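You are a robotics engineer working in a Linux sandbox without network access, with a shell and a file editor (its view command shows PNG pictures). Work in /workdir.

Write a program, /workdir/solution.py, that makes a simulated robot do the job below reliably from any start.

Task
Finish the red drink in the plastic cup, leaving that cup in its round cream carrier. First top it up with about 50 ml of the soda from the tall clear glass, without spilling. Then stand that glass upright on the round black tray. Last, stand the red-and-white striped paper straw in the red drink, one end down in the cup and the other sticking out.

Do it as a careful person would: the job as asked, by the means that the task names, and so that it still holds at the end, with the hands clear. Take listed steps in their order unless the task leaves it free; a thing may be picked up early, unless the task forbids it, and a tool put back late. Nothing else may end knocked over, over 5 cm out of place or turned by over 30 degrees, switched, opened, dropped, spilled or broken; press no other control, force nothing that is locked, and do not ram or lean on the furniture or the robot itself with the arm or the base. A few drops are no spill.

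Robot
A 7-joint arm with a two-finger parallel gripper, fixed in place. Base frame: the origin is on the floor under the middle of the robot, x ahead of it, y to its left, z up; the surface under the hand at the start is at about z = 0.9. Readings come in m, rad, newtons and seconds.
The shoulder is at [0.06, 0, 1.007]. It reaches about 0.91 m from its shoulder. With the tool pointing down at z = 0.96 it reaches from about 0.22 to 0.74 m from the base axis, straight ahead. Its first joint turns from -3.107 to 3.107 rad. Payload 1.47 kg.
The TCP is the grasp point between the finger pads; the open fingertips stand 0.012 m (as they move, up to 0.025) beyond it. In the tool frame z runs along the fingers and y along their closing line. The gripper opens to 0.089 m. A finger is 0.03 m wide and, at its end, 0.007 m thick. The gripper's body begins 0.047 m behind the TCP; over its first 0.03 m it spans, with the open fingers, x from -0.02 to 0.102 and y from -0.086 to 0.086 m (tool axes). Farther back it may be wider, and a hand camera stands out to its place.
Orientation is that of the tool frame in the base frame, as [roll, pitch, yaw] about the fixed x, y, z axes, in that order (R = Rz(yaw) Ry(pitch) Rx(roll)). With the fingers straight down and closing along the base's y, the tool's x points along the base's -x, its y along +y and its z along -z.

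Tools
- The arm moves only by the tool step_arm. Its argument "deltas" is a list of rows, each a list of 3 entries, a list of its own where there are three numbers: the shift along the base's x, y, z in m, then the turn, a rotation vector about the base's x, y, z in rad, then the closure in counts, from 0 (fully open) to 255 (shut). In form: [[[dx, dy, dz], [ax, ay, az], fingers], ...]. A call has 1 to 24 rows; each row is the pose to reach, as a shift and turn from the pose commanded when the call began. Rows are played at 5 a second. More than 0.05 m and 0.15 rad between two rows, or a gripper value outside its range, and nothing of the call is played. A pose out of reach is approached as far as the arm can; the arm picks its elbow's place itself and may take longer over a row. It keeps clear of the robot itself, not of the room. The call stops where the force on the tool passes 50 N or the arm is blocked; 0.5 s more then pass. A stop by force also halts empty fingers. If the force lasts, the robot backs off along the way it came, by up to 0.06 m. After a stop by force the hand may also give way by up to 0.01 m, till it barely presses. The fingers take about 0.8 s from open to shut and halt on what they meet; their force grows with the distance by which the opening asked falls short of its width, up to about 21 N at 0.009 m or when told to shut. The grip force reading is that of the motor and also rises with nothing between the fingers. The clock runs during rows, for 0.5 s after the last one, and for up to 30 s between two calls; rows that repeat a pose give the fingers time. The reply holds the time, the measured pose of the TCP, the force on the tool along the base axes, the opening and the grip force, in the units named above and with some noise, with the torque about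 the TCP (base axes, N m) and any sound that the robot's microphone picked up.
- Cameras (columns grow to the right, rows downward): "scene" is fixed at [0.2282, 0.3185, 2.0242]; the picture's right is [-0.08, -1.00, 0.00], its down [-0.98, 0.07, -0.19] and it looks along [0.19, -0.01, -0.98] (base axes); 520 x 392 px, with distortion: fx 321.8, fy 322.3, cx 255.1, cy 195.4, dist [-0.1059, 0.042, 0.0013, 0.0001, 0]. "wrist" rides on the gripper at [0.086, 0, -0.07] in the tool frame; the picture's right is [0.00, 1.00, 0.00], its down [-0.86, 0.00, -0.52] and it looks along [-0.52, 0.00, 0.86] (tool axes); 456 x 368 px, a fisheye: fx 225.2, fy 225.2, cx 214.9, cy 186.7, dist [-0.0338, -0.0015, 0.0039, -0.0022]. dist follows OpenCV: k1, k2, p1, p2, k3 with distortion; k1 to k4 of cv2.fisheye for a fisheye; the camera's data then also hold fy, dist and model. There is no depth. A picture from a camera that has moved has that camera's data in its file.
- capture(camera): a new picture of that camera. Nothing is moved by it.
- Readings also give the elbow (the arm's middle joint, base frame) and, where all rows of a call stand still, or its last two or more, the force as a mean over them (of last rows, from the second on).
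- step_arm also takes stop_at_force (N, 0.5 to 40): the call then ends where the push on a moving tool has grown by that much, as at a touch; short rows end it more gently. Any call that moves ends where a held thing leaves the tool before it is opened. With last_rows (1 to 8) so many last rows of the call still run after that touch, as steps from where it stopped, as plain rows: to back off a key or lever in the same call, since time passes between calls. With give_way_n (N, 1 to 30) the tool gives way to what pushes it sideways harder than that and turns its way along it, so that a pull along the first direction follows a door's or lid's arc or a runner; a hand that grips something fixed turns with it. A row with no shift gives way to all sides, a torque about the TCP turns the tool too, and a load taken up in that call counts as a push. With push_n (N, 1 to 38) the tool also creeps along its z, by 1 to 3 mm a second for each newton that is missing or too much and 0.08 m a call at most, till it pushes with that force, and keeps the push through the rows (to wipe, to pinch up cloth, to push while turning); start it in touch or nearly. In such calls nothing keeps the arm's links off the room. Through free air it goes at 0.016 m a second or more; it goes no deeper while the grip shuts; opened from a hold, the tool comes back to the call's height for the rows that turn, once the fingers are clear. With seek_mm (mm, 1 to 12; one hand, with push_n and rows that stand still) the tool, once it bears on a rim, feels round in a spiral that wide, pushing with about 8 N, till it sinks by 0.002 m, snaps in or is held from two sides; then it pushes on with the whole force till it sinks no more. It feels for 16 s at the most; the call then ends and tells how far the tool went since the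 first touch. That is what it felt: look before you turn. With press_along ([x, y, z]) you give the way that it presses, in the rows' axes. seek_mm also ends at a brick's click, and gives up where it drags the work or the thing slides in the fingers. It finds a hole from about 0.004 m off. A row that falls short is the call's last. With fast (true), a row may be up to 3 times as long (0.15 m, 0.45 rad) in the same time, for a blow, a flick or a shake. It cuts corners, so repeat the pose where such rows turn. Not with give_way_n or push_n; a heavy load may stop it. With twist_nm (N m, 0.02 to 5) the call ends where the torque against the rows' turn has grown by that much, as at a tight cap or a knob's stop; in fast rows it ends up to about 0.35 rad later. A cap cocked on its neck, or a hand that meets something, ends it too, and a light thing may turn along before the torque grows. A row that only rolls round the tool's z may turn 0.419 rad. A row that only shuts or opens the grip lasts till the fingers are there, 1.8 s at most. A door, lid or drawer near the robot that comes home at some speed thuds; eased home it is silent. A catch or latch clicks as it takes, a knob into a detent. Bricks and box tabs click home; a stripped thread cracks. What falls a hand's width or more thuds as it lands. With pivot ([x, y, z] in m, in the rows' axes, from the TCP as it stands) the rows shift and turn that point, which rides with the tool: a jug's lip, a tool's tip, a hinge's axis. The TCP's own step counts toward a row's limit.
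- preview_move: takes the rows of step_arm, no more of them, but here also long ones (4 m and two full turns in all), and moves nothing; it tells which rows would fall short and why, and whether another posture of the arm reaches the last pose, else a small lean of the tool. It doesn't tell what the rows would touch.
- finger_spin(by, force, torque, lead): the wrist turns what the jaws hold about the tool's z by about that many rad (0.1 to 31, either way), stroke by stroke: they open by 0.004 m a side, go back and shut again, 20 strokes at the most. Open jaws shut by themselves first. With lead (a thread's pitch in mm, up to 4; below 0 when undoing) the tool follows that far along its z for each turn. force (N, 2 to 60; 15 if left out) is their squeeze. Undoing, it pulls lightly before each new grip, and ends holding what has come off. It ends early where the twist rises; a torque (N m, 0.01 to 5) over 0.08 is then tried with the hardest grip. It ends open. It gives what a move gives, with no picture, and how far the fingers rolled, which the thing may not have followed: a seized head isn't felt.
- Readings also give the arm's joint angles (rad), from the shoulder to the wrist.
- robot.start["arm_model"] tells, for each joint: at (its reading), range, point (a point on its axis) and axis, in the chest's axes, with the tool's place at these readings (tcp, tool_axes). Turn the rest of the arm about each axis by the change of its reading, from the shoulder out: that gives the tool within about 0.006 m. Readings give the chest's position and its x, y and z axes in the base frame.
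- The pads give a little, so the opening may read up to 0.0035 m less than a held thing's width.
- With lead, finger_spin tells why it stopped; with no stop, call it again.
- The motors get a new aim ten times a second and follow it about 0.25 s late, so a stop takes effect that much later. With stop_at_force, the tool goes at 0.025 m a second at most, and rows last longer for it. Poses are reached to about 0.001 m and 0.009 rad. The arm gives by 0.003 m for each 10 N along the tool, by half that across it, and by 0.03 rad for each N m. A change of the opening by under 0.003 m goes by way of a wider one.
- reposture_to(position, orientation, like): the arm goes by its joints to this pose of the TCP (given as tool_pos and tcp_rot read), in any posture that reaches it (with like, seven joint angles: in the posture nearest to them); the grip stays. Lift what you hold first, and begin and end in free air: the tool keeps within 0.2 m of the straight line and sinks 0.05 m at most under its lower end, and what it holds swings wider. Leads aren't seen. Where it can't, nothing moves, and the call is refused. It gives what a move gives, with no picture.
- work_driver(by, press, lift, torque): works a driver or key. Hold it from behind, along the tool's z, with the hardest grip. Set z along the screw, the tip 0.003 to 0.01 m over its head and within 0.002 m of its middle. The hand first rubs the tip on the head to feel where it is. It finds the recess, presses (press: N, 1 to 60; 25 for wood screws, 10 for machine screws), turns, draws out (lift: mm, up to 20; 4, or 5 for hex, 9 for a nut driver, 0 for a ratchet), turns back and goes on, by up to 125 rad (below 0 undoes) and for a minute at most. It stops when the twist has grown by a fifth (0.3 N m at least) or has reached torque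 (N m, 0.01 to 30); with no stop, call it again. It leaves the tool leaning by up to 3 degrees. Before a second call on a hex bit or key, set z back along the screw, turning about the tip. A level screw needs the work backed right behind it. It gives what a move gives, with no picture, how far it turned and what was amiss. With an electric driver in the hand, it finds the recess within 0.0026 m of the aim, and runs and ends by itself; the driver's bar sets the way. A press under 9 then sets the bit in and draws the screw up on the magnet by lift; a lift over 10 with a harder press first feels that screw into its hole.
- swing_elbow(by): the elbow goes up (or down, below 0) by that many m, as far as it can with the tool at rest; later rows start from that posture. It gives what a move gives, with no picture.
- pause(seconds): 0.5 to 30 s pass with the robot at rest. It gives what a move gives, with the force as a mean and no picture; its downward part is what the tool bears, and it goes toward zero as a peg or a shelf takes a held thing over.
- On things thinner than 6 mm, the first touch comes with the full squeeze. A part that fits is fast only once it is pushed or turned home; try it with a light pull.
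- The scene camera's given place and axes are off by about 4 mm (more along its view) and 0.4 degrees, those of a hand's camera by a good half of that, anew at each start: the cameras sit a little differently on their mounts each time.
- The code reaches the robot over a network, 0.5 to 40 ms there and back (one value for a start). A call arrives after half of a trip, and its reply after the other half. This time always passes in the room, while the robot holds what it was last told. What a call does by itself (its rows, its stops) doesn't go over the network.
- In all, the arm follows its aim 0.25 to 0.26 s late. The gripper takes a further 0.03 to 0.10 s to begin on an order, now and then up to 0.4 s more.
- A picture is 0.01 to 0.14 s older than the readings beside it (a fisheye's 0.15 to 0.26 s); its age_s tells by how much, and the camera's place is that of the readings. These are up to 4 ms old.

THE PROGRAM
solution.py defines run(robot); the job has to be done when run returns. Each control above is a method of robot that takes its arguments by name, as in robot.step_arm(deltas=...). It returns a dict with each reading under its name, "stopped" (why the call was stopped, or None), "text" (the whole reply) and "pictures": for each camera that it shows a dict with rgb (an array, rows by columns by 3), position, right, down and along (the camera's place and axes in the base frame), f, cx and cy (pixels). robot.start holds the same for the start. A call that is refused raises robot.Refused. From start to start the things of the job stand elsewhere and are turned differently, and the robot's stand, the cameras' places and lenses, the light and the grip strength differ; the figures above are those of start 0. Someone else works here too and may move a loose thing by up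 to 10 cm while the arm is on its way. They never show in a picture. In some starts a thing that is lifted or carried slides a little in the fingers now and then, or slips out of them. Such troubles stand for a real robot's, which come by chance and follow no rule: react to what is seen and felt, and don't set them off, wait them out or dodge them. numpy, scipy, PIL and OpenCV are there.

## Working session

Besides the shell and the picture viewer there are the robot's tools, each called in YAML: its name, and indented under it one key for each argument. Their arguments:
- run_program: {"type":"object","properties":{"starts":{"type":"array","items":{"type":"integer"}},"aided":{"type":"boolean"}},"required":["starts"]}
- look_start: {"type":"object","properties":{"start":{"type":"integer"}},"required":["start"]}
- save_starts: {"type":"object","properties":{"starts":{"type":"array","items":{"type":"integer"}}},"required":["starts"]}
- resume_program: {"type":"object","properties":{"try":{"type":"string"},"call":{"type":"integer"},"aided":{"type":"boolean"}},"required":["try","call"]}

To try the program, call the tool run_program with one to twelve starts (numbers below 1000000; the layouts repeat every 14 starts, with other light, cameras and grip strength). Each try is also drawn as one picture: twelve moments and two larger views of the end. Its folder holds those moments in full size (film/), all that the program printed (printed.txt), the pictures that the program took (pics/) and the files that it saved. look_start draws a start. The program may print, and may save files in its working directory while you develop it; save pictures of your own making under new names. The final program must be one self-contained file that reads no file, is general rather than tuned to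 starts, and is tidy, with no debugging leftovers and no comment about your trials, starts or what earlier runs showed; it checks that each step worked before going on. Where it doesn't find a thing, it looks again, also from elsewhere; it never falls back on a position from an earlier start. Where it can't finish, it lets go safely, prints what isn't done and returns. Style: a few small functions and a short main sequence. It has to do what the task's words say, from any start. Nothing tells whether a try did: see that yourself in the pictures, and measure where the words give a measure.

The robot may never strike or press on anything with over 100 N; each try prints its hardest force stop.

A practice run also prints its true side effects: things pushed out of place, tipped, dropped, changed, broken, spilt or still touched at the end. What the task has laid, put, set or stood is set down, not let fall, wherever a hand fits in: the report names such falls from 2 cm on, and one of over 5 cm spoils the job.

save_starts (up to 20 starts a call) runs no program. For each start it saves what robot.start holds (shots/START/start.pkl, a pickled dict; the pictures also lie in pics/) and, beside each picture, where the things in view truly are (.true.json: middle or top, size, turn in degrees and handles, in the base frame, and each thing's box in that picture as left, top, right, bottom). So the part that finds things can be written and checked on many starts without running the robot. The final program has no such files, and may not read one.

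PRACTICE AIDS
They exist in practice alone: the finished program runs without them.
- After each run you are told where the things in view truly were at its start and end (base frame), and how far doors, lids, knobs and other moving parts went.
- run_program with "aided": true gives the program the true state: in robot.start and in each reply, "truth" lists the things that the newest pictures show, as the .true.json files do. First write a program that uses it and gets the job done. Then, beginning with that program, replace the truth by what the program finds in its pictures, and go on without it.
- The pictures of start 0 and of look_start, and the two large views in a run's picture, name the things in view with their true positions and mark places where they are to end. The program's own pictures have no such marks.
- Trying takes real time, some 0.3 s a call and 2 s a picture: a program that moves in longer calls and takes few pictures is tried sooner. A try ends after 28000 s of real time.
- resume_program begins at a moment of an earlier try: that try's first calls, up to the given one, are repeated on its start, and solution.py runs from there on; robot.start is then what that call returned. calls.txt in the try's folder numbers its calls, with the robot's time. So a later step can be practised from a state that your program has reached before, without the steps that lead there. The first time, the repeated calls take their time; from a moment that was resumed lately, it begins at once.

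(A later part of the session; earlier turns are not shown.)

```bash
cd /workdir && sed -n 1,480p main.py
```

```text
"""Top up the red drink with soda, stand the glass on the tray, stand the straw in the drink."""
from contextlib import suppress
from itertools import cycle

import cv2
import numpy as np
from scipy.ndimage import gaussian_filter, gaussian_filter1d, map_coordinates
from scipy.optimize import minimize
from scipy.spatial.transform import Rotation

# The things, in m; *_RIM and *_FLOOR are heights in the base frame.
COUNTER = 0.9
GLASS_H, GLASS_R = 0.15, 0.0305
CUP_R, CUP_RIM, CUP_FLOOR = 0.044, COUNTER + 0.064, COUNTER - 0.04
TRAY_R, TRAY_RIM, TRAY_FLOOR = 0.175, COUNTER + 0.025, COUNTER + 0.005
STRAW_L, STRAW_R, STRIPE = 0.197, 0.003, 0.009
SODA_ML, NEWTON_PER_ML, ML_PER_RAD = 50.0, 0.00981, 550.0

# The robot. HAND: spheres (x, y, z, radius) round the open hand, in tool axes.
SHOULDER, MAST = np.array([0.06, 0.0, 0.0]), np.array([-0.10, 0.17, 0.0])
OPENING = 0.089
HAND = np.array([[0, 0.052, 0, 0.018], [0, -0.052, 0, 0.018], [0, 0.062, -0.045, 0.025],
                 [0, -0.062, -0.045, 0.025], [0, 0.03, -0.085, 0.042], [0, -0.03, -0.085, 0.042],
                 [0, 0, -0.12, 0.056], [0, 0, -0.17, 0.052], [0, 0, -0.23, 0.055],
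                 [0.086, 0, -0.075, 0.025]])
NARROW_HAND = np.vstack([HAND[:4] * [1, 0.6, 1, 1], HAND[4:]])
# Outline (y, z) of a finger's back while it holds the glass.
FINGER_BACK = [(0.039, 0.022), (0.043, 0.0), (0.05, -0.018), (0.06, -0.03), (0.073, -0.043),
               (0.075, -0.06), (0.06, -0.09)]

# The holds. A "dip" is how far the fingers point below the level; the "stub" is the straw's short end.
GLASS_DIP, GLASS_HOLD, GLASS_AHEAD, GLASS_LIFT = np.radians(13), 0.068, 0.004, 0.035
STRAW_STUB, STRAW_DEPTH, STRAW_LEAN = 0.04, 0.022, np.radians(26)
HIGH = COUNTER + 0.27
UP = np.array([0.0, 0.0, 1.0])


class Trouble(Exception):
    """A step did not work out."""


# ---------------------------------------------------------------- geometry

def level(angle):
    return np.stack([np.cos(angle), np.sin(angle), np.zeros_like(angle)], -1)


def turn(rotvec):
    return Rotation.from_rotvec(rotvec).as_matrix()


def rotvec(matrix):
    return Rotation.from_matrix(matrix).as_rotvec()


def wrap(angle):
    return (angle + np.pi) % (2 * np.pi) - np.pi


def at_height(point, z):
    return np.array([point[0], point[1], z])


def apart(a, b):
    return np.linalg.norm((a - b)[..., :2], axis=-1)


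def bearing(point):
    return np.arctan2(point[1] - SHOULDER[1], point[0] - SHOULDER[0])


def slant(p, R):
    """How far the hand's heading is turned from straight away from the shoulder."""
    x, y, _ = R[:, 0] + R[:, 2]
    return wrap(np.arctan2(y, x) - bearing(p))


def tool_axes(heading, dip):
    """Fingers along the heading and dipped, the camera's side up and ahead."""
    z = np.cos(dip) * level(heading) - np.sin(dip) * UP
    x = np.sin(dip) * level(heading) + np.cos(dip) * UP
    return np.column_stack([x, np.cross(z, x), z])


def grid(*axes):
    return np.stack(np.meshgrid(*axes), -1).reshape(-1, len(axes))


def circle(n):
    return level(np.linspace(0, 2 * np.pi, n, endpoint=False))


# ---------------------------------------------------------------- the arm

class Chain:
    """The arm's kinematics, to judge poses before going there."""

    def __init__(self, start):
        model, axes = start["arm_model"], np.array(start["chest axes"]).T
        self.zero, (self.low, self.high) = np.array(model["at"]), np.array(model["range"]).T
        self.points = np.array(model["point"] + [model["tcp"]]) @ axes.T + start["chest position"]
        self.axes = np.array(model["axis"]) @ axes.T
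        self.tool = axes @ np.array(model["tool_axes"]).T

    def forward(self, q):
        R, points, axes = np.eye(3), [self.points[0]], []
        for i, step in enumerate(turn(self.axes * (q - self.zero)[:, None])):
            axes.append(R @ self.axes[i])
            R = R @ step
            points.append(points[-1] + R @ (self.points[i + 1] - self.points[i]))
        return np.array(points), np.array(axes), R @ self.tool

    def posture(self, p, R):
        """Joint angles with the elbow on top, or None if the pose is out of reach."""
        swing = slant(p, R)
        flat = np.sign(swing) * np.hypot(R[0, 2], R[1, 2])
        q = np.array([bearing(p) - 0.3 * flat, 0.3, 0, 1.9, 1.7 * flat, 1.2, -0.5 * swing - 1.8 * flat])
        for _ in range(40):
            points, axes, now = self.forward(q)
            error = np.r_[p - points[7], 0.3 * rotvec(R @ now.T)]
            if np.linalg.norm(error) < 5e-4:
                return q
            J = np.vstack([np.cross(axes, points[7] - points[:7]).T, 0.3 * axes.T])
            J[:, 2] = 0
            step = J.T @ np.linalg.solve(J @ J.T + 1e-4 * np.eye(6), error)
            q = np.clip(q + step * min(1, 0.4 / np.abs(step).max()), self.low, self.high)
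        return None

    def within_reach(self, p, R):
        """The point itself, or drawn in toward the shoulder as far as need be."""
        for point in p - np.outer(np.arange(0, 0.2, 0.02), level(bearing(p))):
            q = self.posture(point, R)
            if q is not None and q[3] > 0.3:
                return point
        return p

    def ease(self, p, R, obstacles, hand):
        """Up to 1 for a pose with room to spare, below 0 for one that is impossible."""
        q = self.posture(p, R)
        if q is None:
            return -9.0
        points = self.forward(q)[0]
        centres = np.vstack([p + hand[:, :3] @ R.T, np.linspace(points[3], points[4], 6)])
        radii = np.r_[hand[:, 3], np.linspace(0.1, 0.07, 6)]
        gaps = [np.hypot(np.maximum(apart(centres, spot) - radius, 0), np.maximum(centres[:, 2] - top, 0))
                for spot, radius, top in obstacles + [(MAST, 0.03, 9.0)]]
        joint_room = min((q - self.low).min(), (self.high - q).min(), abs(q[5]) - 0.2, q[3] - 0.4)
        return min(1.0, (np.array(gaps) - radii).min() / 0.025, joint_room / 0.4)


class Arm:
    """Moves to absolute poses, grips, weighs and takes pictures."""

    def __init__(self, robot):
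        self.robot, self.state, self.chain = robot, robot.start, Chain(robot.start)
        self.aim, self.closure = self.pose(), 0

    def pose(self):
        return np.array(self.state["tool_pos"]), Rotation.from_euler("xyz", self.state["tcp_rot"]).as_matrix()

    def width(self):
        return self.state["grip_width"]

    def play(self, poses, **options):
        """One call of up to 24 rows; returns why it stopped early, if it did."""
        p0, R0 = self.aim
        rows = [[(p - p0).tolist(), rotvec(R @ R0.T).tolist(), self.closure] for p, R in poses]
        self.state = self.robot.step_arm(deltas=rows, **options)
        (p, R), (goal, axes) = self.pose(), poses[-1]
        short = np.linalg.norm(p - goal) > 0.012 or np.linalg.norm(rotvec(R @ axes.T)) > 0.07
        stop = self.state["stopped"] or ("it fell short" if short else None)
        self.aim = (p, R) if stop else (goal, axes)
        return stop

    def follow(self, poses):
        for i in range(0, len(poses), 24):
            stop = self.play(poses[i:i + 24])
            if stop:
                raise Trouble(f"the arm stopped: {stop}")

    def split(self, p, R):
        """The move to a pose as a swing round the shoulder, and the shift and twist that are then left."""
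        p0, R0 = self.aim
        swing = bearing(p) - bearing(p0)
        back = turn(-swing * UP)
        return swing, back @ (p - SHOULDER) - (p0 - SHOULDER), rotvec(back @ R @ R0.T)

    def between(self, p, R, share):
        (p0, R0), (swing, shift, twist) = self.aim, self.split(p, R)
        swung = turn(share * swing * UP)
        return SHOULDER + swung @ (p0 - SHOULDER + share * shift), swung @ turn(share * twist) @ R0

    def way(self, p, R, pace=0.025):
        """Rows that start and stop smoothly, at most `pace` apart."""
        swing, shift, twist = self.split(p, R)
        length = np.linalg.norm(shift) + abs(swing) * max(apart(p, SHOULDER), apart(self.aim[0], SHOULDER))
        n = int(np.ceil(1.6 * max(length / pace, (abs(swing) + np.linalg.norm(twist)) / 0.12) - 0.01))
        return [self.between(p, R, share) for share in (1 - np.cos(np.linspace(0, np.pi, n + 1))) / 2]

    def move(self, p, R, pace=0.025):
        self.follow(self.way(p, R, pace)[1:])

    def shift(self, by, pace=0.015):
        self.move(self.aim[0] + by, self.aim[1], pace)

    def rise(self, z):
        p, R = self.aim
        if p[2] < z - 0.005:
            self.move(self.chain.within_reach(at_height(p, z), R), R)

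    def fly(self, p, R):
        """With an empty hand: pass high over everything, take the planned posture and come down."""
        self.rise(HIGH)
        over = self.chain.within_reach(at_height(p, max(p[2], HIGH)), R)
        q = self.chain.posture(over, R)
        if q is None:
            raise Trouble("a pose is out of reach")
        if np.abs(q - self.state["joint angles"]).max() > 0.6:
            with suppress(self.robot.Refused):
                angles = Rotation.from_matrix(R).as_euler("xyz")
                self.state = self.robot.reposture_to(position=over.tolist(), orientation=angles.tolist(),
                                                     like=q.tolist())
                self.aim = self.pose()
        self.move(over, R)
        self.move(p, R)

    def feel(self, poses, force):
        """Follow the rows slowly until something bears on the tool; tells whether it did."""
        return any(self.play(poses[i:i + 24], stop_at_force=force) for i in range(0, len(poses), 24))

    def touch_down(self, depth):
        p, R = self.aim
        return self.feel([(p - d * UP, R) for d in np.arange(0.001, depth, 0.001)], 3.0)

    def grip(self, opening):
        self.closure = int(round(255 * (1 - opening / OPENING)))
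        self.play([self.aim] * 2)

    def weigh(self, seconds):
        """The load on the tool in N, as a mean over that time."""
        parts = int(np.ceil(seconds / 30))
        return -np.mean([self.robot.pause(seconds=seconds / parts)["mean force"][2] for _ in range(parts)])

    def wait(self, seconds):
        self.state = self.robot.pause(seconds=seconds)

    def look(self, camera="wrist"):
        self.wait(0.5)
        return View(self.robot.capture(camera=camera)["pictures"][camera])


# ---------------------------------------------------------------- seeing

class View:
    """A picture (logarithm of its colours) and the way into it from the base frame."""

    def __init__(self, picture):
        self.image = np.log(picture["rgb"].astype(np.float32) + 10)
        self.position = np.array(picture["position"])
        self.axes = np.array([picture["right"], picture["down"], picture["along"]])
        self.focal, self.centre = [picture["f"], picture["fy"]], [picture["cx"], picture["cy"]]
        self.dist, self.fisheye = picture["dist"], picture["model"] == "fisheye"

    def pixels(self, points):
        x, y, z = np.moveaxis((points - self.position) @ self.axes.T, -1, 0)
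        k = self.dist
        if self.fisheye:
            r = np.hypot(x, y) + 1e-9
            angle = np.arctan2(r, z)
            scale = angle * np.polyval([k[3], k[2], k[1], k[0], 1], np.minimum(angle, 1.4) ** 2) / r
            u, v = x * scale, y * scale
        else:
            x, y = x / z, y / z
            r2 = x * x + y * y
            scale = np.polyval([k[4], k[1], k[0], 1], r2)
            u = x * scale + 2 * k[2] * x * y + k[3] * (r2 + 2 * x * x)
            v = y * scale + 2 * k[3] * x * y + k[2] * (r2 + 2 * y * y)
        return np.stack([u, v], -1) * self.focal + self.centre

    def sample(self, layer, points):
        return map_coordinates(layer, np.moveaxis(self.pixels(points), -1, 0)[::-1], order=1)


class Plan:
    """A view redrawn from above for one height: the whole reach, or closely round a spot."""

    def __init__(self, view, z, near, cell):
        middle, half = (np.array([0.4, 0.05]), 0.8) if near is None else (near, 0.2)
        steps = np.arange(-half, half, cell)
        x, y = np.meshgrid(middle[0] + steps, middle[1] + steps)
        self.points, self.cell = np.dstack([x, y, np.full_like(x, z)]), cell
        uv = view.pixels(self.points).astype(np.float32)
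        self.seen = ((uv > 1) & (uv < np.array(view.image.shape[1::-1]) - 2)).all(2)
        self.image = cv2.remap(view.image, uv, None, cv2.INTER_CUBIC, borderMode=cv2.BORDER_REPLICATE)
        self.grey = self.image.mean(2)

    def beside(self, layer, offset):
        matrix = np.c_[np.eye(2), offset[:2] / self.cell]
        return cv2.warpAffine(layer, matrix, layer.shape[::-1], flags=cv2.INTER_LINEAR | cv2.WARP_INVERSE_MAP,
                              borderMode=cv2.BORDER_REPLICATE)

    def blur(self, layer, size):
        return cv2.GaussianBlur(layer, (0, 0), size / self.cell)

    def best(self, score, least):
        """Index of the best cell ahead and within the arm's reach, or None if none scores enough."""
        reach = apart(self.points, SHOULDER)
        score = np.where(self.seen & (self.points[..., 0] > 0) & (reach > 0.17) & (reach < 0.95), score, -9)
        index = np.unravel_index(score.argmax(), score.shape)
        return index if score[index] >= least else None

    def spot(self, score, least):
        index = self.best(score, least)
        return index and at_height(self.points[index], 0.0)


def find_cup(view, near=None):
    """The middle of a red disc."""
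    plan = Plan(view, CUP_RIM - 0.027, near, 0.003 if near is None else 0.001)
    red = np.clip((plan.image[..., 0] - plan.image[..., 1] - 0.5) / 0.8, 0, 1)
    score = np.mean([plan.beside(red, 0.015 * u) - plan.beside(red, 0.052 * u) for u in circle(16)], 0)
    spot = plan.spot(score, 0.5)
    if spot is None:
        return None
    return at_height(plan.points[(red > 0.6) & (apart(plan.points, spot) < 0.06)].mean(0), 0.0)


def find_glass(view, near=None):
    """The middle of a thin dark ring at the rim's height, with plain counter round it."""
    plan = Plan(view, COUNTER + GLASS_H, near, 0.0015 if near is None else 0.001)
    blue, score = plan.image[..., 2].copy(), 0
    for u in circle(32)[:16]:
        flanks = [np.maximum(plan.beside(blue, 0.0035 * v), plan.beside(blue, 0.006 * v)) for v in (u, -u)]
        line = np.clip((np.minimum(*flanks) - blue) / 0.15, -0.5, 1)
        score = score + (plan.beside(line, GLASS_R * u) + plan.beside(line, -GLASS_R * u)) / 32
    busy = np.clip(np.abs(plan.blur(plan.grey, 0.002) - plan.blur(plan.grey, 0.005)) / 0.05, 0, 1)
    score -= 0.5 * np.mean([plan.beside(busy, 0.05 * u) for u in circle(16)], 0)
    return plan.spot(plan.blur(score, 0.0008), 0.3)


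def find_tray(view):
    """The middle of a dark disc of the tray's size."""
    plan = Plan(view, TRAY_RIM - 0.005, None, 0.004)
    rings = [[plan.beside(plan.grey, (TRAY_R + d) * u) for u in circle(32)] for d in (0.012, -0.01, -0.055)]
    score = np.clip((np.array(rings[0]) - np.maximum(rings[1], rings[2])) / 0.5, -0.3, 1).mean(0)
    return plan.spot(plan.blur(score, 0.004), 0.43)


def redness(image):
    return image @ np.float32([1, -2, 1])


def find_straw(view, near=None):
    """Middle and direction (x, y, angle) of a thin red line of the straw's length on something plain."""
    plan = Plan(view, COUNTER + STRAW_R, near, 0.003 if near is None else 0.0015)
    red, half = plan.blur(redness(plan.image), 0.002), int(STRAW_L / 2 / plan.cell)
    directions, scores = circle(120)[:60], []
    for u in directions:
        across = 0.01 * np.cross(UP, u)
        flanks = plan.beside(red, across), plan.beside(red, -across)
        greys = plan.beside(plan.grey, 1.4 * across), plan.beside(plan.grey, -1.4 * across)
        line = red - (flanks[0] + flanks[1]) / 2 - np.abs(flanks[0] - flanks[1]) / 2
        plain = plan.seen & (np.abs(greys[0] - greys[1]) < 0.4) & (np.minimum(*greys) > 3.3)
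        kernel = np.zeros((2 * half + 1,) * 2, np.float32)
        kernel[tuple(np.rint(half + np.outer(u[1::-1], np.arange(-half, half + 1))).astype(int))] = 1
        scores.append(cv2.filter2D(np.clip(line / 0.08, -0.5, 1) * plain, -1, kernel / kernel.sum()))
    index = plan.best(np.max(scores, 0), 0.55 if near is None else 0.4)
    return index and trace_straw(view, plan.points[index], directions[np.argmax([s[index] for s in scores])])


def trace_straw(view, middle, along):
    """Refine a straw's line and its ends."""
    s, t, across = np.arange(-0.13, 0.13, 0.001), np.arange(-0.012, 0.0121, 0.0005), np.cross(UP, along)
    strip = view.sample(redness(view.image), middle + s[:, None, None] * along + t[:, None] * across)
    strip = gaussian_filter(strip - np.median(strip, 1, keepdims=True), (3, 2))
    core = np.abs(s) < 0.07
    slope, offset = np.polyfit(s[core], t[strip[core].argmax(1)], 1)
    profile = map_coordinates(strip, [np.arange(len(s)), (slope * s + offset - t[0]) / 0.0005], order=1)
    profile = np.minimum(profile, 0.7 * np.median(profile[core]))
    centre = s[np.convolve(profile, np.ones(int(STRAW_L / 0.001) + 4), "same").argmax()]
    x, y, _ = middle + centre * along + (slope * centre + offset) * across
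    return np.array([x, y, np.arctan2(along[1], along[0]) + slope])


def rim_in_view(view, rim, leeway):
    """Whether a thin dark ring runs where the glass's rim should be, as far as the ground behind it is light."""
    grey, u, steps = gaussian_filter(view.image.mean(2), 0.8), circle(72), np.arange(-leeway, leeway + 1e-4, 0.001)
    points = rim + grid(steps, steps, [-0.003, 0, 0.003])[:, None] + GLASS_R * u
    across = np.cross(np.cross(UP, u), points - view.position)
    across *= 0.003 / np.linalg.norm(across, axis=-1, keepdims=True)
    flank = np.minimum(view.sample(grey, points + across), view.sample(grey, points - across))
    line, light = np.clip((flank - view.sample(grey, points)) / 0.15, -0.5, 1), flank > np.percentile(grey, 85) - 0.8
    score = ((line * light).sum(1) / np.maximum(light.sum(1), 30)).max()
    return score > 0.33


def fit_rim(view, R, rim, drop, lean):
    """Fit the rim of the glass in the fingers, up to `drop` under `rim`; R: axes ahead, left and up.

    Returns the rim's shift along those axes and its forward lean, or None if no rim is there."""
    grey = view.image.mean(2)
    dark = np.clip(gaussian_filter(grey, 5) - gaussian_filter(grey, 1.2), -0.3, 0.5)
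    ring, scale = GLASS_R * circle(72), np.array([1, 1, 1, 20])

    def score(v):
        x, y, z, a = (np.atleast_2d(v) * scale).T[..., None]
        local = np.stack([x + ring[:, 0] * np.cos(a), y + ring[:, 1], z - ring[:, 0] * np.sin(a)], -1)
        return view.sample(dark, rim + local @ R.T).mean(1) - np.abs(z[:, 0])

    seeds = grid(np.linspace(-0.01, 0.01, 11), np.linspace(-0.006, 0.006, 7), np.arange(0.006, -drop, -0.0015),
                 np.arange(-lean, lean + 0.01, 0.04) / 20)
    fits = [minimize(lambda v: -score(v)[0], seed, method="Nelder-Mead", bounds=np.c_[seed - 0.004, seed + 0.004],
                     options=dict(initial_simplex=seed + 0.001 * np.eye(5, 4), xatol=3e-5))
            for seed in seeds[np.argsort(-score(seeds))[:4]]]
    fit = min(fits, key=lambda f: f.fun)
    return fit.x * scale if -fit.fun > 0.12 else None


def drink_in_view(view, cup):
    """Whether the red drink lies where the cup is taken to be."""
    points = at_height(cup, CUP_RIM - 0.027) + 0.018 * circle(24)
    points = points[np.linalg.norm(view.pixels(points) - view.centre, axis=1) < 0.9 * view.focal[0]]
    return len(points) == 0 or np.mean(view.sample(view.image[..., 0] - view.image[..., 1], points) > 0.4) > 0.6


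def stripes(view, origins, directions, s, leeway, contrast):
    """Of many lines, the one with the most evenly spaced red stripes: its index, their strength and their end."""
    red = view.sample(view.image[..., 0] - view.image[..., 1], origins[:, None] + s[:, None] * directions[:, None])
    waves = np.clip((red - gaussian_filter1d(red, 0.004 / (s[1] - s[0]))) / contrast, -1, 1)
    carriers = np.exp(2j * np.pi * s[:, None] / (STRIPE * np.arange(1 - leeway, 1 + leeway, 0.01)))
    spectra = waves @ carriers / len(s)
    line, k = np.unravel_index(np.abs(spectra).argmax(), spectra.shape)
    strength = abs(spectra[line, k])
    match = waves[line] * np.real(carriers[:, k] / spectra[line, k]) * strength
    return line, strength, s[np.cumsum(match - 0.2).argmax()]


def fit_straw(view, p, R):
    """Side offset, angle and stub of a straw that runs between the fingertips of that pose, or None."""
    sides, angles = grid(np.arange(-0.012, 0.0121, 0.001), np.radians(np.arange(-66, 55, 1.5))).T
    origins = p + STRAW_DEPTH * R[:, 2] + np.outer(sides, R[:, 1])
    directions = np.outer(np.cos(angles), R[:, 0]) - np.outer(np.sin(angles), R[:, 2])
    line, strength, end = stripes(view, origins, directions, np.arange(-0.1, 0.085, 0.0005), 0.35, 0.25)
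    return (sides[line], angles[line], end) if strength > 0.1 and end > -0.06 else None


def straw_in_cup(view, cup):
    """Whether a striped straw rises out of the cup at its rim, to whichever side."""
    places, turns, leans = grid(np.radians(np.arange(0, 360, 3)), np.radians(np.arange(-24, 25, 6)),
                                np.radians([18, 24, 30, 36])).T
    origins = at_height(cup, CUP_RIM) + (CUP_R - 0.008) * level(places)
    directions = np.sin(leans)[:, None] * level(places + turns) + np.outer(np.cos(leans), UP)
    return stripes(view, origins, directions, np.arange(0, 0.072, 0.001), 0.1, 0.05)[1] > 0.45


# ---------------------------------------------------------------- finding and planning

class Job:
    """What is known of the things and how far the work has come."""

    def __init__(self, robot):
        self.arm = Arm(robot)
        self.cup = self.tray = self.glass = self.straw = None
        self.hold = self.full_weight = self.pinch = None
        self.side, self.straw_taken, self.lookouts = 1, False, cycle((-0.6, 0.7, 0.0, 1.1, -0.3, 0.35))

    def obstacles(self, *names):
        """Upright cylinders: middle, radius and top."""
        things = dict(cup=(self.cup, CUP_R, CUP_RIM), tray=(self.tray, TRAY_R, TRAY_RIM),
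                      glass=(self.glass, GLASS_R + 0.003, TRAY_FLOOR + GLASS_H))
        return [things[name] for name in names]

    def choose(self, poses_for, headings, obstacles, hand=HAND):
        """The heading whose poses have most room, earlier ones preferred, and that room."""
        things = self.obstacles(*obstacles)
        rooms = [min(self.arm.chain.ease(p, R, things, hand) for p, R in poses_for(h)) for h in headings]
        best = int(np.argmax(np.array(rooms) - 0.01 * np.arange(len(rooms))))
        return headings[best], rooms[best]

    def highest_on_way(self, p, R, margin, obstacles):
```

```bash
cd /workdir && sed -n 480,1000p main.py
```

```text
    def highest_on_way(self, p, R, margin, obstacles):
        """The top of the highest thing that the TCP passes within that margin on its way to a pose."""
        way = np.array([point for point, _ in self.arm.way(p, R)])
        return max([COUNTER] + [top for spot, radius, top in self.obstacles(*obstacles)
                                if apart(way, spot).min() < radius + margin])


def slants(spot, *sides):
    """Headings for coming at a spot slantwise, where the wrist is high and free to roll."""
    return bearing(spot) + np.outer(sides, np.radians([50, 43, 57, 36, 64, 29, 72, 22, 80, 15])).ravel()


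def search(job, finder, name):
    """Look for a thing with both cameras, with the arm in one place after another."""
    for _ in range(6):
        angle = next(job.lookouts)
        job.arm.fly(at_height(SHOULDER + 0.45 * level(angle), HIGH + 0.08), tool_axes(angle + 0.3, np.radians(70)))
        for camera in ("scene", "wrist"):
            found = finder(job.arm.look(camera))
            if found is not None:
                return found
    raise Trouble(f"the {name} is nowhere to be seen")


def look_closely(job, finder, spot, name):
    """Find a thing exactly with the hand's camera over it, following it if it has been moved."""
    if spot is None:
        spot = search(job, finder, name)
    for _ in range(4):
        for dip in np.radians([55, 42, 30]):
            poses = lambda h: [(at_height(spot - 0.05 * level(h), HIGH), tool_axes(h, dip))]
            heading, room = job.choose(poses, slants(spot, job.side, -job.side), [])
            if room > 0.3:
                break
        job.arm.fly(*poses(heading)[0])
        seen, spot = spot, finder(job.arm.look(), spot)
        if spot is None:
            spot = search(job, finder, name)
        elif apart(seen, spot) < 0.03:
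            return spot
    raise Trouble(f"the {name} cannot be made out from close by")


def survey(job):
    """Find roughly where the things are."""
    view = job.arm.look("scene")
    job.cup, job.tray, job.glass, job.straw = find_cup(view), find_tray(view), find_glass(view), find_straw(view)
    if job.tray is None:
        job.tray = search(job, find_tray, "tray")


# ---------------------------------------------------------------- the glass

class Hold:
    """Where the glass sits in the fingers: its rim ahead of and above the TCP, and the hand's dip."""

    def __init__(self):
        self.rim, self.dip, self.bias = np.array([GLASS_AHEAD, 0, GLASS_HOLD]), GLASS_DIP, np.zeros(4)

    def measure(self, arm, view, drop=0.006, lean=0.0):
        p, R = arm.pose()
        R = R @ tool_axes(0, self.dip).T
        return fit_rim(view, R, p + R @ self.rim, drop, lean)

    def update(self, arm):
        """Follow any sliding of the glass in the fingers; returns the view used."""
        view = arm.look()
        if arm.width() < 0.05:
            raise Trouble("the glass has left the fingers")
        fit = self.measure(arm, view, drop=self.rim[2] - 0.01, lean=0.16)
        change = np.zeros(4) if fit is None else (fit - self.bias) * [1, 0, 1, 1]
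        if np.linalg.norm(change[:3]) > 0.003 or abs(change[3]) > 0.04:
            self.rim = turn([0, -change[3], 0]) @ (self.rim + change[:3])
            self.dip -= change[3]
        return view

    def insist_firm(self):
        if self.rim[2] < 0.038 or abs(self.dip - GLASS_DIP) > 0.25:
            raise Trouble("the glass has slid too far in the fingers")

    def pose(self, foot, heading):
        """The tool's pose that has the glass upright with its foot there."""
        return foot + GLASS_H * UP - turn(heading * UP) @ self.rim, tool_axes(heading, self.dip)

    def pour_pose(self, cup, heading, side, tilt):
        """The glass tilted toward the cup, its lip as low over the cup's middle as there is room for."""
        toward, roll = level(heading - side * np.pi / 2), turn(side * tilt * level(heading))
        R = roll @ tool_axes(heading, self.dip)
        lip = roll @ (turn(heading * UP) @ self.rim + GLASS_R * toward)
        p = cup - np.interp(tilt, [0, 0.95], [0.085, 0.009]) * toward - lip
        wall = p + lip - np.outer(np.linspace(0, GLASS_H, 16), roll @ UP)
        finger = p + np.array([[x, side * y, z] for x in (-0.017, 0, 0.017) for y, z in FINGER_BACK]) @ R.T
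        hull = np.vstack([wall, finger])
        floor = np.interp(apart(hull, cup), [CUP_R + 0.007, CUP_R + 0.025], [CUP_RIM + 0.011, COUNTER + 0.025])
        return p + UP * max((floor - hull[:, 2]).max(), COUNTER + GLASS_LIFT - wall[-1, 2]), R


def stand_off(heading):
    return -0.15 * level(heading) + 0.06 * UP


def stand_heading(job, spot, side):
    """The best heading for taking or leaving the glass at a spot, and its room."""
    def poses(heading):
        p, R = Hold().pose(at_height(spot, COUNTER), heading)
        return [(p + share * stand_off(heading), R) for share in (0, 0.5, 1)]
    return job.choose(poses, slants(spot, side), ["cup", "tray"])


def pour_heading(job, side):
    poses = lambda heading: [Hold().pour_pose(job.cup, heading, side, tilt) for tilt in (0, 1.45)]
    return job.choose(poses, slants(job.cup, side), ["tray"])


def choose_side(job):
    """The hand keeps to one side of the glass from taking it to leaving it."""
    def room(side):
        plans = stand_heading(job, job.glass, side), pour_heading(job, side), stand_heading(job, job.tray, side)
        return min(room for _, room in plans)
    job.side = 1 if room(1) > room(-1) - 0.2 else -1


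def glass_stands(job, p, R, floor, leeway):
    """Whether the glass stands upright in its place, seen from that pose or else from higher up."""
    for lift in (0.0, 0.09):
        job.arm.move(p + lift * UP, R)
        if rim_in_view(job.arm.look(), at_height(job.glass, floor + GLASS_H), leeway):
            return True
    return False


def take_glass(job):
    """Close in on the glass by short steps, looking before each, then grip and lift it."""
    arm, hold = job.arm, Hold()
    job.glass = look_closely(job, find_glass, job.glass, "glass")
    choose_side(job)
    heading, room = stand_heading(job, job.glass, job.side)
    if room < 0:
        raise Trouble("there is no room for the hand at the glass")
    p, R = hold.pose(at_height(job.glass, COUNTER), heading)
    arm.fly(p + stand_off(heading), R)
    for share in (1.0, 0.8, 0.6, 0.42, 0.24):
        if not glass_stands(job, p + share * stand_off(heading), R, COUNTER, 0.009):
            raise Trouble("the glass has been moved")
    arm.move(p, R, pace=0.012)
    arm.grip(0)
    hold.bias = hold.measure(arm, arm.look())
    if hold.bias is None or np.abs(hold.bias[:2]).max() > 0.01 or not 0.055 < arm.width() < 0.068:
        raise Trouble("the glass is not gripped well")
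    job.hold = hold
    arm.shift(GLASS_LIFT * UP, pace=0.01)
    hold.update(arm)
    if arm.weigh(1) < 1.5:
        raise Trouble("the glass has not come up with the hand")


def room_for_glass(job, spot):
    """Whether the glass could be left on the counter there, and be taken again."""
    if job.straw is None or apart(spot, job.cup) < 0.14 or apart(spot, job.tray) < TRAY_R + 0.05:
        return False
    straw = job.straw + np.outer(np.linspace(-0.5, 0.5, 9) * STRAW_L, level(job.straw[2]))
    return apart(spot, straw).min() > 0.05 and stand_heading(job, spot, job.side)[1] > 0.3


def carry_glass(job, spot, heading):
    """Carry the glass upright and low to a spot, by short legs that end at any touch."""
    arm, hold = job.arm, job.hold
    for _ in range(30):
        here, (goal, axes) = at_height(arm.aim[0], 0.0), hold.pose(spot, heading)
        if apart(here, goal) < 0.02:
            return
        if room_for_glass(job, here):
            job.glass = here
            hold.insist_firm()
        p, R = arm.between(goal, axes, 1 / np.ceil(apart(here, goal) / 0.08))
        foot = max(job.highest_on_way(p, R, 0.055, ["cup", "tray"]) + 0.018, COUNTER + GLASS_LIFT)
        height = foot + GLASS_H - hold.rim[2]
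        if arm.aim[0][2] < height - 0.005:
            arm.rise(height)
        else:
            arm.feel(arm.way(at_height(p, arm.aim[0][2]), R)[1:], 2.5)
        hold.update(arm)
    raise Trouble("the glass cannot be brought to its place")


def set_glass_down(job, spot, floor):
    """Stand the held glass at a spot and draw the hand away; tells whether it stays upright."""
    arm, hold = job.arm, job.hold
    heading = stand_heading(job, spot, job.side)[0]
    carry_glass(job, spot, heading)
    arm.move(*hold.pose(at_height(spot, floor + 0.015), heading), pace=0.008)
    if not arm.touch_down(0.04):
        raise Trouble("the glass finds nothing to stand on")
    arm.grip(OPENING)
    job.hold, job.glass = None, spot
    arm.shift(0.55 * stand_off(heading))
    return glass_stands(job, *arm.aim, floor, 0.045)


class Pour:
    """Tilts the held glass over the cup and tells by its weight how much has run out."""

    def __init__(self, job):
        self.job, self.heading, self.tilt = job, pour_heading(job, job.side)[0], 0.0

    def pose(self, tilt):
        return self.job.hold.pour_pose(self.job.cup, self.heading, self.job.side, tilt)

    def tilt_to(self, goal, step):
        angles = np.linspace(self.tilt, goal, int(abs(goal - self.tilt) / step) + 2)
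        self.job.arm.move(*self.pose(self.tilt), pace=0.002)
        self.tilt = goal
        self.job.arm.follow([self.pose(angle) for angle in angles[1:]])

    def tilt_on(self, by):
        """Tilt a little more, too slowly to slosh, if the glass still sits well."""
        self.job.hold.update(self.job.arm)
        self.job.hold.insist_firm()
        if self.tilt > 1.6:
            raise Trouble("no more soda comes out")
        self.tilt_to(self.tilt + by, 0.004)

    def poured(self, seconds):
        return (self.job.full_weight - self.job.arm.weigh(seconds)) / NEWTON_PER_ML

    def run(self, before):
        """Feel for the tilt at which the soda starts to run, then close in on the amount."""
        self.job.hold.update(self.job.arm)
        self.job.hold.insist_firm()
        self.tilt_to(np.radians(55), 0.05)
        if not drink_in_view(self.job.hold.update(self.job.arm), self.job.cup):
            raise Trouble("the cup is not under the glass")
        enough = min(before + 12, SODA_ML - 5)
        while self.poured(6) < enough or self.poured(20) < enough:
            self.tilt_on(np.radians(2.5 if before < 10 else 1.0))
        while (missing := SODA_ML - self.poured(90)) > 5:
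            self.tilt_on((missing - 1 if missing > 12 else 4) / ML_PER_RAD)
            self.job.arm.wait(6)


def top_up(job):
    arm = job.arm
    job.cup = look_closely(job, find_cup, job.cup, "cup")
    take_glass(job)
    pour = Pour(job)
    carry_glass(job, pour.pose(0)[0], pour.heading)
    arm.move(*pour.pose(0), pace=0.01)
    if job.full_weight is None:
        job.full_weight, poured = arm.weigh(120), 0.0
    else:
        poured = pour.poured(90)
    if poured < SODA_ML - 7:
        try:
            pour.run(poured)
        finally:
            pour.tilt_to(0.0, 0.05)
        job.hold.update(arm)
        poured = pour.poured(60)
    print(f"about {poured:.0f} ml of soda poured")
    if poured < SODA_ML - 11:
        raise Trouble("too little soda has come out")


def glass_to_tray(job):
    arm = job.arm
    if job.hold is None:
        take_glass(job)
    for _ in range(4):
        seen = find_tray(arm.look("scene"))
        job.tray = job.tray if seen is None else seen
        if apart(arm.aim[0], job.tray) < 0.03:
            break
        carry_glass(job, job.tray, stand_heading(job, job.tray, job.side)[0])
    if not set_glass_down(job, job.tray, TRAY_FLOOR):
        raise Trouble("the glass is not seen upright on the tray")


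# ---------------------------------------------------------------- the straw

def lying_pose(middle, heading, angle=0.0, stub=STRAW_STUB):
    """The tool's pose that has the straw level, its middle there and its stub toward the heading."""
    R = tool_axes(heading, np.pi / 2 + angle)
    return middle + (STRAW_L / 2 - stub) * level(heading) - STRAW_DEPTH * R[:, 2], R


def upright_pose(spot, heading, lean=0.0, angle=0.0, stub=STRAW_STUB):
    """The pose with level fingers that has the straw upright on a spot, or leaning across it to the near side."""
    R = turn(-np.sign(wrap(heading - bearing(spot))) * lean * level(heading)) @ tool_axes(heading, max(angle, 0.0))
    along = np.cos(angle) * R[:, 0] - np.sin(angle) * R[:, 2]
    return spot - 0.04 * at_height(along, 0.0) + (STRAW_L - stub) * along - STRAW_DEPTH * R[:, 2], R


def clear_spot(job):
    """Free counter between the cup and the tray, within easy reach."""
    spot = job.cup + (job.tray - job.cup) / 3
    return at_height(SHOULDER + min(apart(spot, SHOULDER), 0.56) * level(bearing(spot)), COUNTER + STRAW_R)


def plan_pinch(job, middle):
    """Heading and angle for a pinch near an end of the straw, with the fingers as upright as the reach allows."""
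    ends = sorted(job.straw[2] + np.array([0, np.pi]), key=lambda h: abs(wrap(h - bearing(middle))))
    ends = [h for h in ends if apart(middle + STRAW_L / 2 * level(h), job.cup) > CUP_R + 0.02]
    for obstacles in (["cup", "glass", "tray"], ["cup", "glass"]):
        for angle in np.radians([0, 15, -15, 30, -30]):
            poses = lambda h: [lying_pose(middle + lift * UP, h, angle) for lift in (0, 0.04)]
            heading, room = job.choose(poses, ends, obstacles, NARROW_HAND)
            if room > 0.1:
                return heading, angle
    raise Trouble("there is no room for the hand at the straw")


def check_pinch(job):
    """Measure how the straw sits in the fingers, and insist that it sits square."""
    arm = job.arm
    fit = fit_straw(arm.look(), *arm.pose())
    if not 0.003 < arm.width() < 0.01:
        raise Trouble("the straw is not in the fingers")
    if fit:
        job.pinch = fit[1], max(fit[2], 0.01)
    if not fit or abs(job.pinch[0]) > np.radians(11) or abs(job.pinch[1] - STRAW_STUB) > 0.022:
        raise Trouble("the straw does not sit square in the fingers")


def hover_over_straw(job):
    """Bring the half-open fingers over the straw near an end; returns the straw's angle to them."""
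    arm = job.arm
    job.straw = look_closely(job, find_straw, job.straw, "straw")
    middle = at_height(job.straw, COUNTER + STRAW_R)
    heading, angle = plan_pinch(job, middle)
    p, R = lying_pose(middle, heading, angle)
    arm.grip(0.03)
    arm.fly(p + 0.04 * UP, R)
    for _ in range(3):
        fit = fit_straw(arm.look(), p, R)
        if fit is None:
            break
        side, angle, stub = fit
        p = p + side * R[:, 1] + (stub - STRAW_STUB) * level(heading)
        arm.move(p + 0.04 * UP, R, pace=0.015)
        if abs(stub - STRAW_STUB) < 0.015:
            return angle
    raise Trouble("the straw has been moved")


def take_straw(job):
    arm, angle = job.arm, hover_over_straw(job)
    if arm.touch_down(0.055):
        arm.shift(0.001 * UP)
    arm.grip(0.001)
    job.pinch, job.straw_taken = (angle, STRAW_STUB), True
    arm.shift(0.04 * UP, pace=0.01)
    check_pinch(job)


def carry_straw(job, middle, heading):
    """Carry the straw level and low, so that it falls softly if it slips, but over all that is in the way."""
    arm = job.arm
    p, R = lying_pose(middle, heading, *job.pinch)
    height = max(job.highest_on_way(p, R, 0.19, ["glass"]), CUP_RIM) + 0.055
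    arm.rise(height)
    halfway = at_height(arm.between(p, R, 0.5)[0], height)
    half_turned = tool_axes(bearing(halfway) + (slant(*arm.aim) + slant(p, R)) / 2, np.pi / 2 + job.pinch[0])
    arm.move(arm.chain.within_reach(halfway, half_turned), half_turned)
    arm.move(at_height(p, height), R)


def lay_straw_down(job):
    """Lay the held straw on free counter, where it can be pinched afresh."""
    arm, middle = job.arm, clear_spot(job)
    if arm.aim[1][2, 2] > -0.4:
        arm.rise(CUP_RIM + STRAW_L)
        arm.move(at_height(middle, arm.aim[0][2]), arm.aim[1])
    poses = lambda h: [lying_pose(middle + 0.035 * UP, h, *job.pinch)]
    heading = job.choose(poses, slants(middle, 1, -1), ["cup", "glass", "tray"], NARROW_HAND)[0]
    carry_straw(job, middle, heading)
    arm.move(*poses(heading)[0])
    arm.touch_down(0.05)
    arm.grip(0.03)
    job.straw = middle


def bring_straw(job, heading):
    """Raise the straw upright over free counter, then bring it over the cup."""
    spot = clear_spot(job)
    first_heading = heading + bearing(spot) - bearing(job.cup)
    carry_straw(job, spot, first_heading)
    for place, h in ((spot, first_heading), (job.cup, heading)):
        check_pinch(job)
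        job.arm.move(*upright_pose(at_height(place, CUP_RIM + 0.02), h, 0.0, *job.pinch), pace=0.02)
    check_pinch(job)


def stand_straw(job, heading):
    """Lower the straw to the cup's bottom, lean it to the rim and let go."""
    arm, end = job.arm, at_height(job.cup, CUP_FLOOR + 0.02)
    p, R = upright_pose(end, heading, 0.0, *job.pinch)
    arm.move(p, R, pace=0.012)
    if not arm.touch_down(0.035):
        raise Trouble("the straw does not find the bottom of the cup")
    end = end + arm.aim[0] - p + 0.003 * UP
    arm.follow([upright_pose(end, heading, lean, *job.pinch) for lean in np.linspace(0, STRAW_LEAN, 18)])
    arm.grip(0.04)
    job.pinch, job.straw = None, job.cup
    arm.shift(-0.06 * arm.aim[1][:, 2])


def straw_stands(job, heading):
    """Look at the cup from close by, then lift the hand clear."""
    arm, R = job.arm, tool_axes(heading, np.radians(18))
    p = at_height(job.cup - 0.03 * level(bearing(job.cup)) - 0.08 * level(heading), COUNTER + 0.18)
    arm.rise(HIGH)
    arm.grip(OPENING)
    arm.fly(arm.chain.within_reach(p, R), R)
    view = arm.look()
    arm.rise(HIGH)
    return straw_in_cup(view, job.cup)


def straw_to_cup(job):
    job.cup = look_closely(job, find_cup, job.cup, "cup")
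    poses = lambda h: [upright_pose(at_height(job.cup, z), h, lean)
                       for z, lean in ((CUP_RIM + 0.02, 0.0), (CUP_FLOOR, STRAW_LEAN))]
    heading = job.choose(poses, slants(job.cup, 1, -1), ["tray", "glass"])[0]
    if job.straw_taken and straw_stands(job, heading):
        return
    take_straw(job)
    bring_straw(job, heading)
    stand_straw(job, heading)
    if not straw_stands(job, heading):
        raise Trouble("the straw does not stand in the cup")


# ---------------------------------------------------------------- the sequence

def let_go(job):
    """Set down whatever is in the hand, and lift the hand clear."""
    arm = job.arm
    if job.hold and arm.width() > 0.05:
        set_glass_down(job, job.glass, COUNTER)
    elif job.pinch and arm.width() > 0.003:
        lay_straw_down(job)
    elif job.pinch:
        job.straw = arm.aim[0]
    job.hold = job.pinch = None
    arm.grip(OPENING if arm.width() > 0.045 else 0.03)
    arm.rise(HIGH)
    arm.grip(OPENING)


def attempt(job, step, tries=20):
    """Do a step, starting it afresh with an empty hand after trouble; tells whether it worked."""
    for _ in range(tries):
        try:
            step(job)
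            return True
        except (Trouble, job.arm.robot.Refused) as trouble:
            print(f"{step.__name__}: {trouble}")
            if step is not let_go and not attempt(job, let_go, 4):
                break
    return False


def run(robot):
    job = Job(robot)
    steps = [(survey, "find the things"), (top_up, "top up the drink"),
             (glass_to_tray, "stand the glass on the tray"), (straw_to_cup, "stand the straw in the drink")]
    for i, (step, _) in enumerate(steps):
        if not attempt(job, step):
            print("not done:", "; ".join(what for _, what in steps[i:]))
            return
    print("done")
```

```bash
cd /workdir && cat crop.py t21.py dbg.py exp3.py exp5.py exp6.py; ls runs | tail -40; ls runs/018_start102 runs/018_start102/film; cat runs/018_start102/printed.txt | head -20
```

```text
import sys,cv2,numpy as np,ds,t16,main as M
ims=[]
for a in sys.argv[3:]:
    s,n=a.split(':'); run='runs/018_start'+s; f=f'{run}/pics/{n}_wrist.png'; v=ds.view(f); c=np.r_[t16.cup(run),0.95]
    u,w=v.pixels(c); im=cv2.imread(f); H=int(sys.argv[2])
    im=cv2.warpAffine(im,np.float32([[200/H,0,200-u*200/H],[0,200/H,200-w*200/H]]),(400,400),flags=cv2.INTER_CUBIC)
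    im=np.clip(im*1.3,0,255).astype(np.uint8); cv2.putText(im,a,(3,14),0,0.5,(0,255,255),1); ims.append(im)
c=int(sys.argv[1])
while len(ims)%c: ims.append(ims[0]*0)
cv2.imwrite('/tmp/m.png',np.vstack([np.hstack(ims[i:i+c]) for i in range(0,len(ims),c)]))
import glob,sys,ds,numpy as np,main as M,re,t16,cv2
rows=[]
for s in sys.argv[1:]:
    run='runs/018_start'+s; c=np.r_[t16.cup(run),0.945]
    calls=[l.split() for l in open(run+'/calls.txt') if re.match(r'\d+ ',l)]
    caps=[(int(l[0]),float(l[1])) for l in calls if l[3]=='capture']
    fs=sorted((f for f in glob.glob(run+'/pics/*.png') if '/000_' not in f),key=lambda f:int(f.split('/')[-1].split('_')[0]))
    L=list(zip(fs,caps)); ks=[k for k,(f,(n,t)) in enumerate(L) if 'scene' in f and t>100]; k0=ks[0]; ims=[]
    for f,(n,t) in L[k0-5:ks[1]+4]:
        v=ds.view(f); u,w=v.pixels(c); d=np.linalg.norm(c-v.position)
        if 'wrist' in f and (np.hypot(u-215,w-187)>235 or not(0<u<456 and 0<w<330)): continue
        H=0.06*v.focal[0]/d
        im=cv2.warpAffine(cv2.imread(f),np.float32([[90/H,0,90-u*90/H],[0,90/H,90-w*90/H]]),(180,180),flags=cv2.INTER_CUBIC)
        cv2.putText(im,f'{s} #{n} {t:.0f}',(3,14),0,0.5,(255,0,0),1); ims.append(im)
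    ims=ims[:10]
    while len(ims)<10: ims.append(ims[0]*0)
    rows.append(np.hstack(ims))
cv2.imwrite('/tmp/m.png',np.vstack(rows))


# ======== dev hooks
np.set_printoptions(precision=3,suppress=True,linewidth=200)
import sys as _sys
_T={}
def _who(n=2):
    f=_sys._getframe(n); names=[]
    while f and f.f_code.co_name!='run':
        if f.f_code.co_name not in ('follow','move','shift','play','_play','<genexpr>','<lambda>','_look','_w'): names.append(f.f_code.co_name)
        f=f.f_back
    return '/'.join(names[:2][::-1])
_p=Arm.play
def _play(self,poses,**o):
    r=_p(self,poses,**o); s=self.state
    F=np.array(s['ft_force'])
    if r or np.abs(F[:2]).max()>2 or F[2]>2 or F[2]<-6: print(' !play',s['time'],_who(),r,'F',F,'p',s['tool_pos'],'w',s['grip_width'])
    return r
Arm.play=_play
class _R:
    def __init__(s,r): s._r=r; s.n=0
    def __getattr__(s,k):
        a=getattr(s._r,k)
        if k in('start','Refused'): return a
        def f(**kw):
            s.n+=1; r=a(**kw)
            if k=='capture':
                _T.clear(); _T.update({t['name']:t for t in r.get('truth',[])})
            if k=='reposture_to': print(' repost',r['time'],np.array(r['joint angles']),'like',np.array(kw['like']),r['stopped'])
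            return r
        return f
_l=Arm.look
def _look(self,camera='wrist'):
    v=_l(self,camera); s=self.state
    tt=' '.join(f"{n[-5:]}{_T[n]['centre']}t{_T[n]['tilt']}" for n in ('tall glass','paper straw') if n in _T)
    print(f" look#{self.robot.n} {s['time']} {_who()} {camera} p{s['tool_pos']} q{np.round(s['joint angles'],1)} w{s['grip_width']} {tt}")
    return v
Arm.look=_look
def _wrapf(name):
    f=globals()[name]
    def _w(*a,**k):
        _best[0]=9; r=f(*a,**k); print('   ',name,'->',r,('sc %.2f'%-_best[0]) if name=='fit_rim' else ''); return r
    globals()[name]=_w
_mz=minimize
_best=[9]
def minimize(*a,**k):
    r=_mz(*a,**k); _best[0]=min(_best[0],r.fun); return r
for _n in ('drink_in_view','find_cup','find_glass','find_tray','find_straw','fit_rim','stripes','fit_straw','plan_pinch'): _wrapf(_n)
_wg=Arm.weigh
def _weigh(self,t):
    r=_wg(self,t); print(f'    weigh {t} {r:.3f}'); return r
Arm.weigh=_weigh
_run=run
def run(robot):
    import io,contextlib
    buf=io.StringIO()
    try:
        with contextlib.redirect_stdout(buf): _run(_R(robot))
    finally:
        open('log.txt','w').write(buf.getvalue())
        print('\n'.join(l[:150] for l in buf.getvalue().split('\n') if l and l[0]!=' '))


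# ======== experiment: straw cycles, forced drops
_H={}
_ss=stand_straw
def stand_straw(job,h):
    _H['h']=h; _ss(job,h)
def _truth(job):
    job.arm.look(); t=_T.get('paper straw')
    if t is None:
        job.arm.look('scene'); t=_T.get('paper straw')
    if t is None: return None,None
    c=np.array(t['centre']); f=t['foot_top_z']; lean=np.arccos(np.clip((f[1]-f[0]-0.003)/0.197,0,1)); u=level(np.radians(t['yaw']))
    u=u if u@(c-job.cup)>0 else -u
    return c,np.sin(lean)*u+np.cos(lean)*UP
def _stands(job,c): return c is not None and apart(c,job.cup)<0.035 and abs(c[2]-0.95)<0.012
def _regrasp(job,c,d,far):
    arm=job.arm; z=level(_H['h']); y=np.cross(z,d); y/=np.linalg.norm(y); R=np.column_stack([np.cross(y,z),y,z])
    p=c+0.0585*d-0.0222*z
    if far:
        arm.grip(0.05); q,Q=upright_pose(at_height(job.cup,CUP_FLOOR+0.02),_H['h']); arm.fly(q-0.1*z,Q); arm.move(p-0.07*z,R)
    arm.move(p,R); arm.grip(0.001); job.pinch=(-np.arcsin(d@z),STRAW_STUB)
    if arm.width()<0.003: raise Trouble('exp: missed')
    arm.move(*upright_pose(at_height(job.cup,CUP_FLOOR+0.02),_H['h'],0,*job.pinch),pace=0.012)
def _drop(job):
    job.arm.grip(0.02); job.arm.grip(0.001)
def _run(robot):
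    job=Job(robot); arm=job.arm; rng=np.random.default_rng(int(robot.start['tool_pos'][0]*1e4)+SEED)
    attempt(job,survey); job.cup=look_closely(job,find_cup,job.cup,'cup'); print('tray',attempt(job,glass_to_tray))
    n=0
    while arm.state['time']<TMAX:
        ok=attempt(job,straw_to_cup,6); c,d=_truth(job); print('T%.0f result'%arm.state['time'],ok,'truly',_stands(job,c),c,d)
        if not _stands(job,c) or 'h' not in _H: return
        try:
            for i in range(NSHORT):
                _regrasp(job,c,d,i==0); stand_straw(job,_H['h']); c,d=_truth(job); n+=1
                print('    short',_stands(job,c),c-job.cup,d)
                if not _stands(job,c): raise Trouble('exp: TOPPLED after %d'%n)
            _regrasp(job,c,d,NSHORT==0); h=_H['h']; spot=clear_spot(job); h1=h+bearing(spot)-bearing(job.cup)
            arm.move(*upright_pose(at_height(job.cup,CUP_RIM+0.02),h,0,*job.pinch),pace=0.015)
            kind=rng.choice(KINDS); t=rng.uniform(0,1)
            goal=upright_pose(at_height(spot,CUP_RIM+0.02),h1,0,*job.pinch)
            if kind=='transit': arm.move(*arm.between(*goal,0.7*t))
            else:
                arm.move(*goal); goal=lying_pose(at_height(spot,0.997),h1,*job.pinch)
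                if kind=='turn': arm.move(*arm.between(*goal,0.8*t))
                else:
                    arm.move(*goal); az=bearing(job.cup)+np.radians(75+130*t)
                    m=at_height(job.cup+0.07*level(az),CUP_RIM+0.012); carry_straw(job,m,az); arm.move(*lying_pose(m,az,*job.pinch))
            _drop(job); arm.wait(2); c,d=_truth(job); print('forced',kind,'%.2f'%t,'->',c,d,'n',n)
        except Trouble as e: print('exp trouble',e)
        attempt(job,let_go,4)
SEED,TMAX,NSHORT,KINDS=2,500,0,['rim']

# ======== experiment: resumed with the straw upright over the cup
class _RR(_R):
    @property
    def start(s): return {**_MODEL,**s._r.start}
def _st(job,tag):
    job.arm.robot.capture(camera='wrist'); t=_T.get('paper straw')
    if t is None: job.arm.robot.capture(camera='scene'); t=_T.get('paper straw')
    c=np.array(t['centre']); f=t['foot_top_z']; lean=np.arccos(np.clip((f[1]-f[0]-0.003)/0.197,0,1)); u=level(np.radians(t['yaw']))
    u=u if u@(c-job.cup)>0 else -u
    print('    %s t%.1f mid'%(tag,job.arm.state['time']),((c-job.cup)*1000).round(0),'lean %.0f'%np.degrees(lean),'foot',f[0],'F',job.arm.state['ft_force'])
    return c,np.sin(lean)*u+np.cos(lean)*UP
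def _setup(robot):
    job=Job(_RR(robot._r)); arm=job.arm; arm.closure=252
    job.cup,job.tray=np.array(CUP),np.array(TRAY); job.glass=job.tray; job.pinch=(0,0.04); job.straw_taken=True
    x,y,_=arm.aim[1][:,2]; _H['h']=np.arctan2(y,x); check_pinch(job); print('pinch',job.pinch)
    return job
def _run(robot):
    job=_setup(robot); arm=job.arm; h=_H['h']
    for i in range(N):
        end=at_height(job.cup,CUP_FLOOR+0.02); p,R=upright_pose(end,h,0.0,*job.pinch); arm.move(p,R,pace=0.012)
        arm.touch_down(0.035); end=end+arm.aim[0]-p+0.003*UP; print('    end',end)
        if i>0: _st(job,'down')
        arm.follow([upright_pose(end,h,lean,*job.pinch) for lean in np.linspace(0,STRAW_LEAN,18)])
        _st(job,'held'); arm.grip(0.04); _st(job,'open')
        arm.shift(-0.06*arm.aim[1][:,2]); _st(job,'back')
        for k in range(2): arm.wait(2); c,d=_st(job,'wait')
        print('cycle',i,_stands(job,c),c-job.cup)
        if not _stands(job,c): return
        _regrasp(job,c,d,False)
CUP,TRAY,N=[0.545,-0.408,0],[0.502,0.219,0],8

_LOG=[None]
_p2=Arm.play
def _play2(self,poses,**o):
    r=_p2(self,poses,**o)
    if _LOG[0]: _st(_LOG[0],_who())
    return r
Arm.play=_play2
def _run(robot):
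    job=Job(_RR(robot._r)); arm=job.arm; arm.closure=252
    job.cup,job.tray=np.array(CUP),np.array(TRAY); job.glass=job.tray; job.pinch=(0,0.0425); job.straw_taken=True
    x,y,_=arm.aim[1][:,2]; h=_H['h']=np.arctan2(y,x)
    for i in range(N):
        _LOG[0]=job; stand_straw(job,h); straw_stands(job,h); _LOG[0]=None
        c,d=_st(job,'end'); print('cycle',i,_stands(job,c),c-job.cup)
        if not _stands(job,c) or i==N-1: return
        _regrasp(job,c,d,True); arm.move(*upright_pose(at_height(job.cup,CUP_RIM+0.02),h,0,*job.pinch),pace=0.015); arm.wait(3); check_pinch(job)
N=6
014_start8
014_start9
015_start0
015_start10
015_start11
015_start13
015_start2
015_start3
015_start4
015_start7
015_start8
015_start9
016_start0
016_start1
016_start12
016_start2
016_start5
016_start6
017_start1
017_start11
017_start13
017_start3
017_start4
017_start5
017_start6
017_start8
018_start100
018_start101
018_start102
018_start103
018_start104
018_start105
018_start106
018_start107
018_start108
018_start109
018_start110
018_start111
019_start102
020_start102
runs/018_start102:
calls.txt
film
film.png
pics
printed.txt
solution.py

runs/018_start102/film:
00_0s.png
01_927s.png
02_1142s.png
03_1223s.png
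04_1302s.png
05_1353s.png
06_1392s.png
07_1422s.png
08_1464s.png
09_1486s.png
10_1521s.png
11_1530s.png
about 54 ml of soda poured
straw_to_cup: the straw does not stand in the cup
straw_to_cup: the straw does not sit square in the fingers
straw_to_cup: the cup is nowhere to be seen
straw_to_cup: the cup is nowhere to be seen
straw_to_cup: the cup is nowhere to be seen
straw_to_cup: the cup is nowhere to be seen
straw_to_cup: the cup is nowhere to be seen
straw_to_cup: the cup is nowhere to be seen
straw_to_cup: the cup is nowhere to be seen
straw_to_cup: the cup is nowhere to be seen
straw_to_cup: the cup is nowhere to be seen
straw_to_cup: the cup is nowhere to be seen
straw_to_cup: the cup is nowhere to be seen
straw_to_cup: the cup is nowhere to be seen
straw_to_cup: the cup is nowhere to be seen
straw_to_cup: the cup is nowhere to be seen
straw_to_cup: the cup is nowhere to be seen
straw_to_cup: the cup is nowhere to be seen
straw_to_cup: the cup is nowhere to be seen
```

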